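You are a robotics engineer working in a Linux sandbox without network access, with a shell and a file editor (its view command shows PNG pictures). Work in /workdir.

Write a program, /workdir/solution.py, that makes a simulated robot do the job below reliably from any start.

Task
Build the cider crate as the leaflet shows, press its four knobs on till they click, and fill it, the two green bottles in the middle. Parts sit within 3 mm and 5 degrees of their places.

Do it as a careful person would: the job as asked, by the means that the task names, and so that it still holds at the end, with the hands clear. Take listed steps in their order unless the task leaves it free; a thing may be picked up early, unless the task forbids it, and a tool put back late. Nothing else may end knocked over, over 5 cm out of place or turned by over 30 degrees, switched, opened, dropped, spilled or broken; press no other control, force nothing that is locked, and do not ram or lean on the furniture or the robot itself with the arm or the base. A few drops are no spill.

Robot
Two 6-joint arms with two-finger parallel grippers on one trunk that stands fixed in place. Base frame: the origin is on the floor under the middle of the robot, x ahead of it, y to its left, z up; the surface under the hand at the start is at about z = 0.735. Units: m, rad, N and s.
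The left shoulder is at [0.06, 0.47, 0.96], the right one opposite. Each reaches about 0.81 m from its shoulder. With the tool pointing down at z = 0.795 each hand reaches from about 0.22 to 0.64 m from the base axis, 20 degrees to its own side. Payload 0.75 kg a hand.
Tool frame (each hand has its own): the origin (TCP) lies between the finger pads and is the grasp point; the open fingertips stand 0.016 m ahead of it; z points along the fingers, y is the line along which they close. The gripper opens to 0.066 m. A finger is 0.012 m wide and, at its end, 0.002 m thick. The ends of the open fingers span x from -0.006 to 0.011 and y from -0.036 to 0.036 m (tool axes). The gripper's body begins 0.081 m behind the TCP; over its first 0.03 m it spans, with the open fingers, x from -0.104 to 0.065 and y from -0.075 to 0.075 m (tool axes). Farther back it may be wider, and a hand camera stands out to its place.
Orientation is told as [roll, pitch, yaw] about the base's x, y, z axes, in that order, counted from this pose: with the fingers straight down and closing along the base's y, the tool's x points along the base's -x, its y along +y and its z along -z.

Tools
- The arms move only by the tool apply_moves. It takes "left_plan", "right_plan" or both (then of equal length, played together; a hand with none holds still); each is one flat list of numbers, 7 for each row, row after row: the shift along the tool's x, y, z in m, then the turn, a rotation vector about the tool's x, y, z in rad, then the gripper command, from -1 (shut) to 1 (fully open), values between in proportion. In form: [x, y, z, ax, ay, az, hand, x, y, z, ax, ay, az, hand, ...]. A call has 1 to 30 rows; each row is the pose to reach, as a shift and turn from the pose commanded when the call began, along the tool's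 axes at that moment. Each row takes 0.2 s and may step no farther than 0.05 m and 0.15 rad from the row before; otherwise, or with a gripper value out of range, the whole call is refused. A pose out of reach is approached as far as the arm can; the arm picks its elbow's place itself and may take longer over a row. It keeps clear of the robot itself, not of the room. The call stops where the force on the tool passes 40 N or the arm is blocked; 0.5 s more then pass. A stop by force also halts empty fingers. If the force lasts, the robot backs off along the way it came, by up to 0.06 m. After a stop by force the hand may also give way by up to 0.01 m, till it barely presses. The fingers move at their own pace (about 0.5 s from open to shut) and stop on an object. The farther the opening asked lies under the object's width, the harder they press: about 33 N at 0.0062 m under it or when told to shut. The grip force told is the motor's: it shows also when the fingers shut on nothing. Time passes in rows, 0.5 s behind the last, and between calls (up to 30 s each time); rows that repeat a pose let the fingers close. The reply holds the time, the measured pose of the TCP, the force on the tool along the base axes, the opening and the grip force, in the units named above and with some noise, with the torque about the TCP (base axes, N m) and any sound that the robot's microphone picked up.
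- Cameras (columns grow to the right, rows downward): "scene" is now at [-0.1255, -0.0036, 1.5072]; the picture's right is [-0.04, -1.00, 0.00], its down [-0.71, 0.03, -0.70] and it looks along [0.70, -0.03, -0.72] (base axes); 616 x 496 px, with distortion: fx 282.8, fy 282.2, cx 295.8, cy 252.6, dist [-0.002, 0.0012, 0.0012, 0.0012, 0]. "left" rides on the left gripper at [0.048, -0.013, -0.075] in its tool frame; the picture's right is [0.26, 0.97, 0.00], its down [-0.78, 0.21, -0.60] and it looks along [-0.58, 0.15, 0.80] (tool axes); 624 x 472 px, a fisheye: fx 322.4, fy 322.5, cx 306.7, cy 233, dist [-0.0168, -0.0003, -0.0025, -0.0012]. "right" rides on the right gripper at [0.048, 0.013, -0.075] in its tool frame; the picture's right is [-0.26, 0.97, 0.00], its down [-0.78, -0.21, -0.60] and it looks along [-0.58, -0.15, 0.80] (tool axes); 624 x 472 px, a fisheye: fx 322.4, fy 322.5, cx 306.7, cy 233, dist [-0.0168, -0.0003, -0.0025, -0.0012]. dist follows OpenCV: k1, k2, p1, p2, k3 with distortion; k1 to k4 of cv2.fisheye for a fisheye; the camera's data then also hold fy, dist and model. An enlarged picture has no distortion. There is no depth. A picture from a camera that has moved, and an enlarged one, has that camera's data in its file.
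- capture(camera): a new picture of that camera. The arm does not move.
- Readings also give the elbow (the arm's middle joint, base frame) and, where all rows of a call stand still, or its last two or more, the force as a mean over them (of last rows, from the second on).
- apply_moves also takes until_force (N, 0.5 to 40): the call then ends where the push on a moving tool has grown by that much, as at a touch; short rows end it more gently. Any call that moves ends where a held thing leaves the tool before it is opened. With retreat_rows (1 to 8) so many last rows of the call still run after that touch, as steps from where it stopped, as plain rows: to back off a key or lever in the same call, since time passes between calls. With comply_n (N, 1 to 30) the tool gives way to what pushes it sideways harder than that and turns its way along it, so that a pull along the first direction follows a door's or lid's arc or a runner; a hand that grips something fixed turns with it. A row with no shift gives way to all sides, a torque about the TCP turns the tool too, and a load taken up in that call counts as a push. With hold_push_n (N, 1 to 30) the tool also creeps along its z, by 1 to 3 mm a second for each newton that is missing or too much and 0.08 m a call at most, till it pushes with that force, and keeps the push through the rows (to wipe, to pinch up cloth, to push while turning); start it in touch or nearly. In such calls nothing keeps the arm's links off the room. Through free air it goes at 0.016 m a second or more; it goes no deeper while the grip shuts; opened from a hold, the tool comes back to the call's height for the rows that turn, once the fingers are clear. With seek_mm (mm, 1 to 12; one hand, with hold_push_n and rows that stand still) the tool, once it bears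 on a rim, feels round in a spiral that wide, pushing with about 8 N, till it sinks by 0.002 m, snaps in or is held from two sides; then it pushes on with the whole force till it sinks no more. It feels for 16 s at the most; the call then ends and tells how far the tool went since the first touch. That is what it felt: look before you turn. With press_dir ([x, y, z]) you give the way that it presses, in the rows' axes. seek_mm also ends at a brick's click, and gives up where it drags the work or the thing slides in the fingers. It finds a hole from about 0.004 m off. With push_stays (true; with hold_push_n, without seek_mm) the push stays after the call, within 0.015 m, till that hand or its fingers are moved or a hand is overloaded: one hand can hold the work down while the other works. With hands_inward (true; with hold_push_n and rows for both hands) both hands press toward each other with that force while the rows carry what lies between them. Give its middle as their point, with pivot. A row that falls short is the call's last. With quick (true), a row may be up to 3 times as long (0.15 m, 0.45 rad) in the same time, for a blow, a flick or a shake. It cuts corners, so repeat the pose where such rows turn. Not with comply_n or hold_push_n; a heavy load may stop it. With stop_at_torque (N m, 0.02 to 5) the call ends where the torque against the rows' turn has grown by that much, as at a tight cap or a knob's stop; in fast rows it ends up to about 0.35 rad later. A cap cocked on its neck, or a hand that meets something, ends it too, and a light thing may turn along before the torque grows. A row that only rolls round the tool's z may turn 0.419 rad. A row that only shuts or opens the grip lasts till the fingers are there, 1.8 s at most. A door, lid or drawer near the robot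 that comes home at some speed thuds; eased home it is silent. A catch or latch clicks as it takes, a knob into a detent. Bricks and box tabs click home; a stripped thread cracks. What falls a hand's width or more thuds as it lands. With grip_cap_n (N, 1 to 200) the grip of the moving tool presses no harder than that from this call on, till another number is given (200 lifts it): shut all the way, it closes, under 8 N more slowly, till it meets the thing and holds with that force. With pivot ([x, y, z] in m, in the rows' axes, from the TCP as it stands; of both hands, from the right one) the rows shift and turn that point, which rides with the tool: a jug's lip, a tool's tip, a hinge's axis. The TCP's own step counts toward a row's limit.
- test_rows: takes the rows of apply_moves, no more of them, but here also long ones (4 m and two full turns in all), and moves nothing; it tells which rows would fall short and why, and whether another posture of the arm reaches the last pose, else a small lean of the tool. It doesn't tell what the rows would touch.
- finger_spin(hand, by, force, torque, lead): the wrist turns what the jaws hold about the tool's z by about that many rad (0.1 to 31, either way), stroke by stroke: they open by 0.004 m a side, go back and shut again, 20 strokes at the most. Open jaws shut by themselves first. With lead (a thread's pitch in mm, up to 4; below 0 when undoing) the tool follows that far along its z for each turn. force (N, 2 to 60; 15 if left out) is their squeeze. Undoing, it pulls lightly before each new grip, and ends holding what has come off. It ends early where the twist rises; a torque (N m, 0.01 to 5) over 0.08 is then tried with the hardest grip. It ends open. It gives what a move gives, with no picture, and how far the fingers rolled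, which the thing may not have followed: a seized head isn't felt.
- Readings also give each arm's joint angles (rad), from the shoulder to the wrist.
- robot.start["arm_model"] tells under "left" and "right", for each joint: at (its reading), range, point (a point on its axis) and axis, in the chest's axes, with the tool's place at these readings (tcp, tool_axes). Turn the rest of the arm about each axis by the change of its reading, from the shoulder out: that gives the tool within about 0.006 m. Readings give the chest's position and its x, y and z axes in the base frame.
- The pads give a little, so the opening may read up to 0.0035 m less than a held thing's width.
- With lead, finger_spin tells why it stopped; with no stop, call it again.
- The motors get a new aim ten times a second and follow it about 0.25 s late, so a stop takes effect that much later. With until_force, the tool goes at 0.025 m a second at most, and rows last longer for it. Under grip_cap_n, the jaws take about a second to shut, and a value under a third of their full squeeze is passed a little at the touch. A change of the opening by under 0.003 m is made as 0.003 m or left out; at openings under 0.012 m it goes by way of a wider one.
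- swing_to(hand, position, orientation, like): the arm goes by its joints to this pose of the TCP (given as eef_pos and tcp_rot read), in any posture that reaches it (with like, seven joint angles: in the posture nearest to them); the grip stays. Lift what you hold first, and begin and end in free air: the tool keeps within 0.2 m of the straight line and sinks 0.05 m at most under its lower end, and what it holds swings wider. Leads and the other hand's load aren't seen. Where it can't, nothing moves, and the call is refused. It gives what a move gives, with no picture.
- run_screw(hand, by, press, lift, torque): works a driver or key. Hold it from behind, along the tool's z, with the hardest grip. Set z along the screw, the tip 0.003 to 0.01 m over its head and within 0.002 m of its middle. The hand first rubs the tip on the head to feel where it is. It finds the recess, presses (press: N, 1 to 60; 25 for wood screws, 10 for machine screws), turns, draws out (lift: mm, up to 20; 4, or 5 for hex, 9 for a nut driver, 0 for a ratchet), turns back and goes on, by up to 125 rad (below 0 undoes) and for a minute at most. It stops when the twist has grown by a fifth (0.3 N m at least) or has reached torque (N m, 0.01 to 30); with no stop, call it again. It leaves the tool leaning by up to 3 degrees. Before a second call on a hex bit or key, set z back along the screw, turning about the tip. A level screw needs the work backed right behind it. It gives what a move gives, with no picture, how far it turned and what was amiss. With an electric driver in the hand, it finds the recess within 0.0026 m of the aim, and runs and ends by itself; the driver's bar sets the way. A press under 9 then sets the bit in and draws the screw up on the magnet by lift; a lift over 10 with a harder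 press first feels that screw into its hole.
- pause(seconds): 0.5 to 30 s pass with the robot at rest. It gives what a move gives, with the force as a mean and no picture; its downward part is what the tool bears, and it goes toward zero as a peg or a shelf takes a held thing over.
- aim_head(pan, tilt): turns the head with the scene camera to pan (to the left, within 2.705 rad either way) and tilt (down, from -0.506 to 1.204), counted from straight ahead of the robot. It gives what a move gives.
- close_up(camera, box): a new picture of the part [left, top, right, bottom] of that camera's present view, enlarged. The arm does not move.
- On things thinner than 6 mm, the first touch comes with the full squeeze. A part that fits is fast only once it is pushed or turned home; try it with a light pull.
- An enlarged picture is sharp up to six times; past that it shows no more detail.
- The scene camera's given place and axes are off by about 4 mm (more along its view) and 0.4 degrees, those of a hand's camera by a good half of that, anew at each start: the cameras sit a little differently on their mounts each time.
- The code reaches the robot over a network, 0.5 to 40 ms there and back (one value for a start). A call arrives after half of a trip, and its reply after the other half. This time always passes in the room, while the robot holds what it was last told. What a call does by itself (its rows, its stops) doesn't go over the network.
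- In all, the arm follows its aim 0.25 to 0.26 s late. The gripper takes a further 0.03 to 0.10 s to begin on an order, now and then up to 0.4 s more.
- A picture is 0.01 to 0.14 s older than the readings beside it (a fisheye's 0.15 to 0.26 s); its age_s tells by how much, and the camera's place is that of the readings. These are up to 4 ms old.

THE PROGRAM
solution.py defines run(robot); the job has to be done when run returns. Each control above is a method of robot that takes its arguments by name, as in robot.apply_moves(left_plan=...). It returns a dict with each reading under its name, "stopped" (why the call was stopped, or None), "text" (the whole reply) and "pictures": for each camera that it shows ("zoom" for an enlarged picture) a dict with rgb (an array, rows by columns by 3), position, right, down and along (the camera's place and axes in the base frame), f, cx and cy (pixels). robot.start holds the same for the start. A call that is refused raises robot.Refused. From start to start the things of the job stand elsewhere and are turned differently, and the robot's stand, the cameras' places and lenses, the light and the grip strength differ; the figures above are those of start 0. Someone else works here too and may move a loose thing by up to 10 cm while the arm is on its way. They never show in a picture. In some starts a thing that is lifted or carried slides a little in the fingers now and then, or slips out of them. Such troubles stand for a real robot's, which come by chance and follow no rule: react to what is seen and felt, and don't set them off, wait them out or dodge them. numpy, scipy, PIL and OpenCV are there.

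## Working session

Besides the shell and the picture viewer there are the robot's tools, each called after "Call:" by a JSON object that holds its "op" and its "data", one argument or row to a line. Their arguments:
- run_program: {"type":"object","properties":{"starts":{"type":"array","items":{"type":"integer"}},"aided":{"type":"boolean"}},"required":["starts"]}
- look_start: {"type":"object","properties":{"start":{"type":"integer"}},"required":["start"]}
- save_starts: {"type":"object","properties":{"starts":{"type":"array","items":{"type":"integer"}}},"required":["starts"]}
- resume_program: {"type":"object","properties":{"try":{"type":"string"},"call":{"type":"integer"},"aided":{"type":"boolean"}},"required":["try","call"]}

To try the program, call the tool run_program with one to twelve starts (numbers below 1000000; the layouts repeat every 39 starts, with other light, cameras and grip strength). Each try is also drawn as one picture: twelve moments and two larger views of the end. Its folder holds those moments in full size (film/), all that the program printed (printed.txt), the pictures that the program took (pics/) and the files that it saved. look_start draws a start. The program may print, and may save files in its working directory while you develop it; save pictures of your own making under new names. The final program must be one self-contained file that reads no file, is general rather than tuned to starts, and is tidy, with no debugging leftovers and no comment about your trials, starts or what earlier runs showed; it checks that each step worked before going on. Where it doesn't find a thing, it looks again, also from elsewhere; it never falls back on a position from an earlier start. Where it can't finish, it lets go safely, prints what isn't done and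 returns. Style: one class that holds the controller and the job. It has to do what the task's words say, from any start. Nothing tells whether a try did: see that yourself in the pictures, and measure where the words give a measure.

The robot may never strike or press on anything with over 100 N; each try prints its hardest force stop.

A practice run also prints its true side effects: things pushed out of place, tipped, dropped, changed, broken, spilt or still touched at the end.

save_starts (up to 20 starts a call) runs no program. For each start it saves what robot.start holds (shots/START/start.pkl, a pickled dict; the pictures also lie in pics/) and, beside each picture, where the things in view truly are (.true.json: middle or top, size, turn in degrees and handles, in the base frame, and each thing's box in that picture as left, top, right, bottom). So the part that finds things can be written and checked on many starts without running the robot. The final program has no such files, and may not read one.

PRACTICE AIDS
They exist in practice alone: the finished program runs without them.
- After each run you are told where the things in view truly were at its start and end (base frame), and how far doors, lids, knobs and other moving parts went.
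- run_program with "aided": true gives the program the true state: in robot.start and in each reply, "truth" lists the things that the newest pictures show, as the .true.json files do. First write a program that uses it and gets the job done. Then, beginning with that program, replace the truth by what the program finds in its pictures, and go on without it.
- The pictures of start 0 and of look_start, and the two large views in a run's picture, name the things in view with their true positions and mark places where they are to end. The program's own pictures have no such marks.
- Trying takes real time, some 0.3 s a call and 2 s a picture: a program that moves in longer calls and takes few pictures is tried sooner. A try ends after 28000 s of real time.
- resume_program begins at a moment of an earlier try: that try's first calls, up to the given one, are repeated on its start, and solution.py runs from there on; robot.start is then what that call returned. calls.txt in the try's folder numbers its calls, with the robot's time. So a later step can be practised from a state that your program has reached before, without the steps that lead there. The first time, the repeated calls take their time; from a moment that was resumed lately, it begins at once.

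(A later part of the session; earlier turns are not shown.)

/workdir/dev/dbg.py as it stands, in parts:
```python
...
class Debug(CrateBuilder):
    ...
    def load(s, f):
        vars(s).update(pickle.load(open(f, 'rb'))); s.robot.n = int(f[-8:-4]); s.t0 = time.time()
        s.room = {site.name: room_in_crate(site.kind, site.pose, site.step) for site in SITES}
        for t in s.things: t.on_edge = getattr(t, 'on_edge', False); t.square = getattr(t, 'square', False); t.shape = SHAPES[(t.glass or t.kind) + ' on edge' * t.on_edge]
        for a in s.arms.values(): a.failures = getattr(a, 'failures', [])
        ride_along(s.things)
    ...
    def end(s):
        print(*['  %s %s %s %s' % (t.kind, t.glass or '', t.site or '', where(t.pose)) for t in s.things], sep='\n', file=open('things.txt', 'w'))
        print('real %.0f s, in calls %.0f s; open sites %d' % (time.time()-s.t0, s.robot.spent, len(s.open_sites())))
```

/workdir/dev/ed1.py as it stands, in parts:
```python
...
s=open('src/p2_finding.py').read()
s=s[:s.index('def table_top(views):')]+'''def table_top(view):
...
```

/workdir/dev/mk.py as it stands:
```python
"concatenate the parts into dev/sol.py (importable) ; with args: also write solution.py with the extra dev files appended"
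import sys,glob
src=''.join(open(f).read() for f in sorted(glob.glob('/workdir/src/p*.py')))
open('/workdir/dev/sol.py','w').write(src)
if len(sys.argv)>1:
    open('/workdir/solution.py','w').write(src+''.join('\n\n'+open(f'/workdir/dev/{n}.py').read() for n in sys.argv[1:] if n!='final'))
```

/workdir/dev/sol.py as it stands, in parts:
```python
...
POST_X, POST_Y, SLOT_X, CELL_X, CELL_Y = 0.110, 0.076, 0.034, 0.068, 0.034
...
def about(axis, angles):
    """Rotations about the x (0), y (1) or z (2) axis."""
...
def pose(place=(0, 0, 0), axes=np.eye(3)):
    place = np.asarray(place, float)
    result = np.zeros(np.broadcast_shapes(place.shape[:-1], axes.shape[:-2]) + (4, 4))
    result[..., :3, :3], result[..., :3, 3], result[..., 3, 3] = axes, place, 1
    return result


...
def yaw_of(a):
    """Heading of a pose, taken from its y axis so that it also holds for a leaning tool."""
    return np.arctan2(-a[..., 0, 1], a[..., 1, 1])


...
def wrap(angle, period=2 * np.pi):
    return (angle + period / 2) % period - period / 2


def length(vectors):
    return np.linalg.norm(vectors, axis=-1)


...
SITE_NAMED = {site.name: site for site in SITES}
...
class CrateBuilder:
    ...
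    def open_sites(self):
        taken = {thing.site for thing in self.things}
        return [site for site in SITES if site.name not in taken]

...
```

Call:
{"op": "resume_program", "data": {
  "try": "044_start231",
  "call": 466,
  "aided": true
}}

```text
start 231: the program ran to its end; ended at 1021 s after 148 calls; force stops 0; side effects: none; picture: runs/046_start231/film.png
truly, at the start (base frame, m): crate floor middle [0.511, 0.08, 0.785], turned -82.0 degrees; short slat middle [0.52, 0.25, 0.744], turned 0.0 degrees; long slat middle [0.287, 0.33, 0.744], turned 93.0 degrees; short slat middle [0.549, 0.304, 0.744], turned 175.0 degrees; long slat middle [0.452, 0.487, 0.744], turned -174.0 degrees; short slat middle [0.47, 0.376, 0.744], turned -2.0 degrees; long slat middle [0.315, 0.057, 0.744], turned -90.0 degrees; short slat middle [0.535, 0.429, 0.744], turned 4.0 degrees; long slat middle [0.374, 0.039, 0.744], turned -88.0 degrees; cross divider middle [0.34, -0.13, 0.773], turned 0.0 degrees; cross divider middle [0.34, -0.18, 0.773], turned 0.0 degrees; stubby cider bottle middle [0.505, -0.156, 0.82], turned -90.0 degrees; stubby apple juice bottle middle [0.492, -0.233, 0.82], turned -92.0 degrees; stubby cider bottle middle [0.466, -0.336, 0.82], turned -42.0 degrees; stubby cider bottle middle [0.6, -0.153, 0.82], turned 145.0 degrees; stubby apple juice bottle middle [0.661, -0.247, 0.82], turned -43.0 degrees
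truly, at the end (base frame, m): crate floor middle [0.37, 0.04, 0.785], turned 0.0 degrees; short slat middle [0.26, 0.04, 0.794], turned -90.0 degrees; long slat middle [0.369, -0.036, 0.812], turned -180.0 degrees; short slat middle [0.48, 0.04, 0.794], turned 90.0 degrees; long slat middle [0.37, 0.116, 0.776], turned 180.0 degrees; short slat middle [0.48, 0.04, 0.758], turned 90.0 degrees; long slat middle [0.37, 0.116, 0.812], turned 0.0 degrees; short slat middle [0.26, 0.039, 0.758], turned -90.0 degrees; long slat middle [0.37, -0.036, 0.776], turned 0.0 degrees; cross divider middle [0.336, 0.041, 0.779], turned 90.0 degrees; cross divider middle [0.404, 0.04, 0.779], turned 90.0 degrees; stubby cider bottle middle [0.505, -0.156, 0.82], turned -90.0 degrees; stubby apple juice bottle middle [0.492, -0.233, 0.82], turned -92.0 degrees; stubby cider bottle middle [0.466, -0.336, 0.82], turned -42.0 degrees; stubby cider bottle middle [0.6, -0.153, 0.82], turned 145.0 degrees; stubby apple juice bottle middle [0.661, -0.247, 0.82], turned -43.0 degrees
pressed True
Looking anew: a knob went home on the post at which it waited
[((5, -0.11, 0.076), np.True_), ((5, -0.11, -0.076), np.True_), ((5, 0.11, -0.076), np.True_), ((5, 0.11, 0.076), np.True_)]
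real 377 s, in calls 359 s; open sites 6
```

```bash
cd /workdir && cat > dev/x12.py <<'EOF'
RESUME = '044_start234/state_0391.pkl'
class Part(Debug):
    def advance(s):
        if s.open_sites()[0].step > 3: raise SystemExit
        super().advance()
def run(robot):
    b=Part(robot)
    try:
        b.load('/workdir/runs/'+RESUME)
        b.run()
    except SystemExit: pass
    except Exception: print(traceback.format_exc()[-700:])
    finally: b.end()
EOF
python dev/mk.py dbg x12
```

```text
(no output)
```

Call:
{"op": "resume_program", "data": {
  "try": "044_start234",
  "call": 391,
  "aided": true
}}

```text
start 234: the program ran to its end; ended at 828 s after 92 calls; force stops 0; side effects: none; picture: runs/047_start234/film.png
truly, at the start (base frame, m): crate floor middle [0.517, 0.026, 0.785], turned -96.0 degrees; short slat middle [0.532, 0.208, 0.744], turned 0.0 degrees; long slat middle [0.273, 0.27, 0.744], turned -93.0 degrees; short slat middle [0.516, 0.261, 0.744], turned 1.0 degrees; long slat middle [0.351, 0.31, 0.744], turned 105.0 degrees; short slat middle [0.52, 0.312, 0.744], turned 0.0 degrees; long slat middle [0.277, -0.005, 0.744], turned -88.0 degrees; short slat middle [0.598, 0.43, 0.744], turned -78.0 degrees; long slat middle [0.374, 0.042, 0.744], turned -86.0 degrees; cross divider middle [0.34, -0.18, 0.773], turned 0.0 degrees; cross divider middle [0.34, -0.23, 0.773], turned 0.0 degrees; stubby cider bottle middle [0.464, -0.202, 0.82], turned -102.0 degrees; stubby apple juice bottle middle [0.511, -0.296, 0.82], turned -77.0 degrees; stubby cider bottle middle [0.471, -0.39, 0.82], turned 147.0 degrees; stubby cider bottle middle [0.58, -0.191, 0.82], turned -66.0 degrees; stubby apple juice bottle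 middle [0.608, -0.301, 0.82], turned 98.0 degrees
truly, at the end (base frame, m): crate floor middle [0.366, 0.039, 0.785], turned 0.0 degrees; short slat middle [0.476, 0.039, 0.794], turned -90.0 degrees; long slat middle [0.385, 0.469, 0.744], turned 0.0 degrees; short slat middle [0.255, 0.039, 0.794], turned -90.0 degrees; long slat middle [0.351, 0.31, 0.744], turned 105.0 degrees; short slat middle [0.475, 0.039, 0.758], turned 90.0 degrees; long slat middle [0.365, -0.038, 0.776], turned -180.0 degrees; short slat middle [0.255, 0.038, 0.758], turned -89.0 degrees; long slat middle [0.366, 0.115, 0.776], turned 0.0 degrees; cross divider middle [0.399, 0.038, 0.779], turned 90.0 degrees; cross divider middle [0.331, 0.038, 0.779], turned 90.0 degrees; stubby cider bottle middle [0.464, -0.202, 0.82], turned -102.0 degrees; stubby apple juice bottle middle [0.511, -0.296, 0.82], turned -77.0 degrees; stubby cider bottle middle [0.471, -0.39, 0.82], turned 147.0 degrees; stubby cider bottle middle [0.58, -0.191, 0.82], turned -66.0 degrees; stubby apple juice bottle middle [0.608, -0.301, 0.82], turned 98.0 degrees
Looking anew: there was no way to bring a short to its place
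Looking anew: there was no way to bring a short to its place
real 256 s, in calls 205 s; open sites 12
```

```bash
cd /workdir && grep -E "WAY|TROUBLE|STATION|SURVEY|STOPPED|DRAG" runs/047_start234/log.txt | cut -c1-200 | sed 's/ tilt 0.0//g; s/0.7350 yaw//g' | tail -32
```

```text
[391 668s] TROUBLE RuntimeError('there was no way to bring a short to its place') 
[401 682s] SURVEY head [-0.  -3.2  0.3  2.7  3.3 -3.1] new [] gone [] moved [] missing []
[401 682s] STATION  (0.3699 0.0437  -179.5) 1400.0 30 1400 1420 1419 1420 1423 1414
[410 726s] DRAG short False (0.4996 0.2261  -175.3) [-4.5 54.8  0. ]
[418 738s] SURVEY head [-0.  -3.2  0.3  2.7  3.3 -3.1] new [] gone [] moved [('short', [-1.8, 7.4])] missing []
[418 738s] DRAGGED False (0.4942 0.2773  -175.8) True
[418 738s] TROUBLE RuntimeError('there was no way to bring a short to its place') 
[425 742s] SURVEY head [-0.  -3.2  0.3  2.7  3.3 -3.1] new [] gone [] moved [] missing []
[425 742s] STATION  (0.3699 0.0437  -179.5) 16.8 4 17 1218 1321 1218
[425 742s] WAY left short (3, 0.11, 0)  cost 0.5 lean 0 (0.4942 0.2773  -175.9) (0.2599 0.0428 0.7851 yaw 90.5)
[452 788s] WAY left short (3, -0.11, 0)  cost 1.4 lean 30 (0.5380 0.2000  -173.5) (0.4784 0.0442 0.7851 yaw 90.5)
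```

```bash
cd /workdir && cp -r src dev/src_bak_11; cat > dev/t27.py <<'EOF'
"final bottle offsets: model vs truth"
import sys,pickle,glob,numpy as np
sys.path[:0]=['/workdir/dev']
from sol import *
rows=[]
for d in sorted(sum([glob.glob(a) for a in sys.argv[1:]],[])):
    S=pickle.load(open(sorted(glob.glob(d+'/state_*.pkl'))[-1],'rb')); crate=S['crate']
    B=[t for t in S['things'] if t.kind=='bottle' and t.site]
    if len(B)<6: continue
    T=pickle.load(open(sorted(glob.glob(d+'/truth_*.pkl'))[-1],'rb')); c=[t for t in T if t['name']=='crate floor'][0]
    a=np.radians(c['yaw']); a=yaw_of(crate.pose)+wrap(a-yaw_of(crate.pose),np.pi)
    # refine the crate's pose with the slats
    P=[];Q=[]
    R=about(2,a)[:2,:2]; c0=np.array(c['centre'][:2]); seen=set()
    for t in T:
        if tuple(t['centre']) in seen: continue
        seen.add(tuple(t['centre'])); p=(np.array(t['centre'][:2])-c0)@R
        if 'slat' in t['name']: P.append(p); Q.append([np.sign(p[0])*POST_X,0] if 'short' in t['name'] else [0,np.sign(p[1])*POST_Y])
    P=np.array(P);Q=np.array(Q); A=np.zeros((2*len(P),3)); A[0::2,0]=1;A[1::2,1]=1;A[0::2,2]=-Q[:,1];A[1::2,2]=Q[:,0]
    x=np.linalg.solve(A.T@A/.00045**2+np.diag([1/.0003**2,1/.0003**2,1/.005**2]),A.T@(P-Q).ravel()/.00045**2); x=np.clip(x,[-.0006,-.0006,-.009],[.0006,.0006,.009])
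    c0=c0+R@x[:2]; R=about(2,a+x[2])[:2,:2]; seen=set()
    for t in T:
        if 'bottle' in t['name'] and tuple(t['centre']) not in seen:
            seen.add(tuple(t['centre'])); p=(np.array(t['centre'][:2])-c0)@R
            b=min(B,key=lambda b:length(b.seat[:2,3]-p)); site=SITE_NAMED[b.site].pose[:2,3]
            rows.append((int(d[-3:]),*(1e3*site),*(1e3*(b.seat[:2,3]-site)),*(1e3*(p-site))))
r=np.array(rows); np.set_printoptions(precision=2,suppress=True,linewidth=160)
s=np.sign(r[:,1:3]); e=r[:,5:7]-r[:,3:5]
print(len(r),'model rms',r[:,3:5].std(0),'truth rms',r[:,5:7].std(0),'diff rms',e.std(0),'outward bias diff',(e*s).sum(0)/np.abs(s).sum(0),'outward truth',(r[:,5:7]*s).sum(0)/np.abs(s).sum(0))
print('slope truth on model',(r[:,3:5]*r[:,5:7]).sum(0)/(r[:,3:5]**2).sum(0))
for k in np.argsort(-length(r[:,5:7]))[:12]: print(r[k],'%.2f %.2f'%(length(r[k,3:5]),length(r[k,5:7])))
for x in (-68,0,68):
  for y in (-34,34):
    m=(np.abs(r[:,1]-x)<1)&(np.abs(r[:,2]-y)<1); print(x,y,m.sum(),r[m,3:].mean(0))
EOF
python dev/t27.py 'runs/04[234]_*'; sed -n 1,40p src/p1_geometry.py
```

```text
170 model rms [0.87 0.86] truth rms [1.01 0.9 ] diff rms [0.62 0.53] outward bias diff [0.17 0.18] outward truth [ 0.22 -0.03]
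slope truth on model [0.93 0.86]
[216.    68.   -34.     1.82   0.86   3.54   0.11] 2.02 3.54
[207.     0.   -34.     1.89   0.37   2.79  -0.66] 1.92 2.87
[220.     0.   -34.     0.66  -1.19   1.71  -1.61] 1.36 2.34
[211.     0.    34.    -0.76   1.62  -0.48   2.29] 1.79 2.34
[229.   -68.   -34.     1.26  -0.93   1.91  -1.27] 1.56 2.30
[214.     0.   -34.     0.63   0.73   1.83   1.35] 0.96 2.28
[235.    68.   -34.    -0.03  -1.7    1.13  -1.96] 1.70 2.26
[204.    68.    34.    -1.55  -0.51  -1.98  -1.05] 1.63 2.24
[230.     0.   -34.     1.43   1.74   1.75   1.38] 2.25 2.23
[224.    68.    34.    -0.29   2.01  -0.7    2.1 ] 2.03 2.22
[235.     0.   -34.    -1.71  -0.72  -1.92  -0.77] 1.85 2.07
[228.   -68.    34.     1.67   0.37   1.29   1.56] 1.71 2.03
-68 -34 25 [ 0.19  0.01  0.02 -0.23]
-68 34 26 [-0.2  -0.3  -0.34 -0.07]
0 -34 34 [-0.1   0.2   0.09  0.12]
0 34 34 [-0.22 -0.22 -0.34 -0.05]
68 -34 28 [0.22 0.44 0.56 0.15]
68 34 23 [-0.08 -0.01 -0.07  0.07]
"""Build the cider crate with two soft arms, guided by a model that is fitted to the pictures.

Every part has a model made of blocks and cones. The same models predict the edges that a
camera should see (to measure poses), and tell whether a hand has room (to plan moves).
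Lengths are in metres, angles in radians; a pose is a 4 x 4 matrix in the base frame.
"""
from contextlib import suppress
from copy import copy, deepcopy
from functools import lru_cache
from itertools import product
from types import SimpleNamespace as Record

import cv2
import numpy as np
from scipy.optimize import linear_sum_assignment
from scipy.spatial.transform import Rotation

TABLE = 0.735
HANDS = ("left", "right")
UP = np.array([0.0, 0.0, 1.0])
DOWN = np.diag([-1.0, 1.0, -1.0])       # tool axes at roll = pitch = yaw = 0
EDGE_NOISE = 1.5                        # pixels; generous, since neighbouring samples err alike

# The kit. A part's origin is the middle of its underside, its x runs along its length.
FLOOR_TOP, BOARD_TOP, POST_TOP = 0.014, 0.0735, 0.100
POST_X, POST_Y, SLOT_X, CELL_X, CELL_Y = 0.110, 0.076, 0.034, 0.068, 0.034
SLAT_WIDTH, SLAT_HEIGHT = 0.022, 0.018
SLAT_LENGTH = {"long": 0.246, "short": 0.178}
DIVIDER_HEIGHT, RACK_BED = 0.060, 0.008
KNOB_HEIGHT, KNOB_RADIUS = 0.024, 0.011
BOTTLE_HEIGHT, BOTTLE_RADIUS = 0.169, 0.0276

# Rough colours in top light; only the sense of the step across an edge is relied on.
RED, WOOD, POST, GREEN = (106, 70, 70), (222, 196, 142), (190, 143, 95), (88, 155, 118)
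WHITE, YELLOW, HOLE = (225, 225, 228), (222, 190, 70), (30, 25, 18)
GOLD, BRASS = (225, 192, 105), (165, 125, 50)
BROWN_GLASS, GREEN_GLASS, RACK, METAL = (66, 34, 26), (42, 72, 40), (125, 88, 58), (48, 48, 56)


# ---------------------------------------------------------------- poses
```

```bash
cd /workdir && ls && ls dev && wc -l src/*.py && diff -rq src dev/src_bak_11; ls runs | tail -20
```

```text
dev
lay
mont.py
pics
runs
shots
solution.py
src
start0
sv
v
__pycache__
b1.py
base.py
c1.py
dbg.py
e1.py
e2.py
e3.py
e4.py
ed.py
ed1.py
ev.py
ev10.py
ev2.py
ev3.py
ev4.py
ev5.py
ev6.py
ev7.py
ev8.py
ev9.py
f1.py
f2.py
f3.py
k2.py
kall
kin.py
ko.py
ko2.py
ko3.py
lay.py
lg
m1.py
m2.py
m3.py
mk.py
mklay.py
old_p4.py
plot.py
r1.py
relook.py
sol.py
src_bak_1
src_bak_10
src_bak_11
src_bak_2
src_bak_3
src_bak_4
src_bak_5
src_bak_6
src_bak_7
src_bak_8
src_bak_9
st.py
sv.py
t1.py
t10.py
t11.py
t12.py
t13.py
t14.py
t15.py
t16.py
t17.py
t18.py
t19.py
t2.py
t20.py
t21.py
t22.py
t23.py
t24.py
t25.py
t26.py
t27.py
t3.py
t4.py
t5.py
t6.py
t7.py
t8.py
t9.py
tb.py
tb2.py
top.py
tq.py
tr.py
u1.py
u2.py
u3.py
u4.py
u5.py
u6.py
viz.py
x1.py
x10.py
x11.py
x12.py
x2.py
x3.py
x4.py
x5.py
x6.py
x7.py
x8.py
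x9.py
   596 src/p1_geometry.py
   133 src/p2_finding.py
   257 src/p3_arms.py
   137 src/p4_kit.py
  1110 src/p5_job.py
  2233 total
043_start219
043_start220
043_start221
043_start222
043_start223
044_start224
044_start225
044_start226
044_start227
044_start228
044_start229
044_start230
044_start231
044_start232
044_start233
044_start234
044_start235
045_start231
046_start231
047_start234
```

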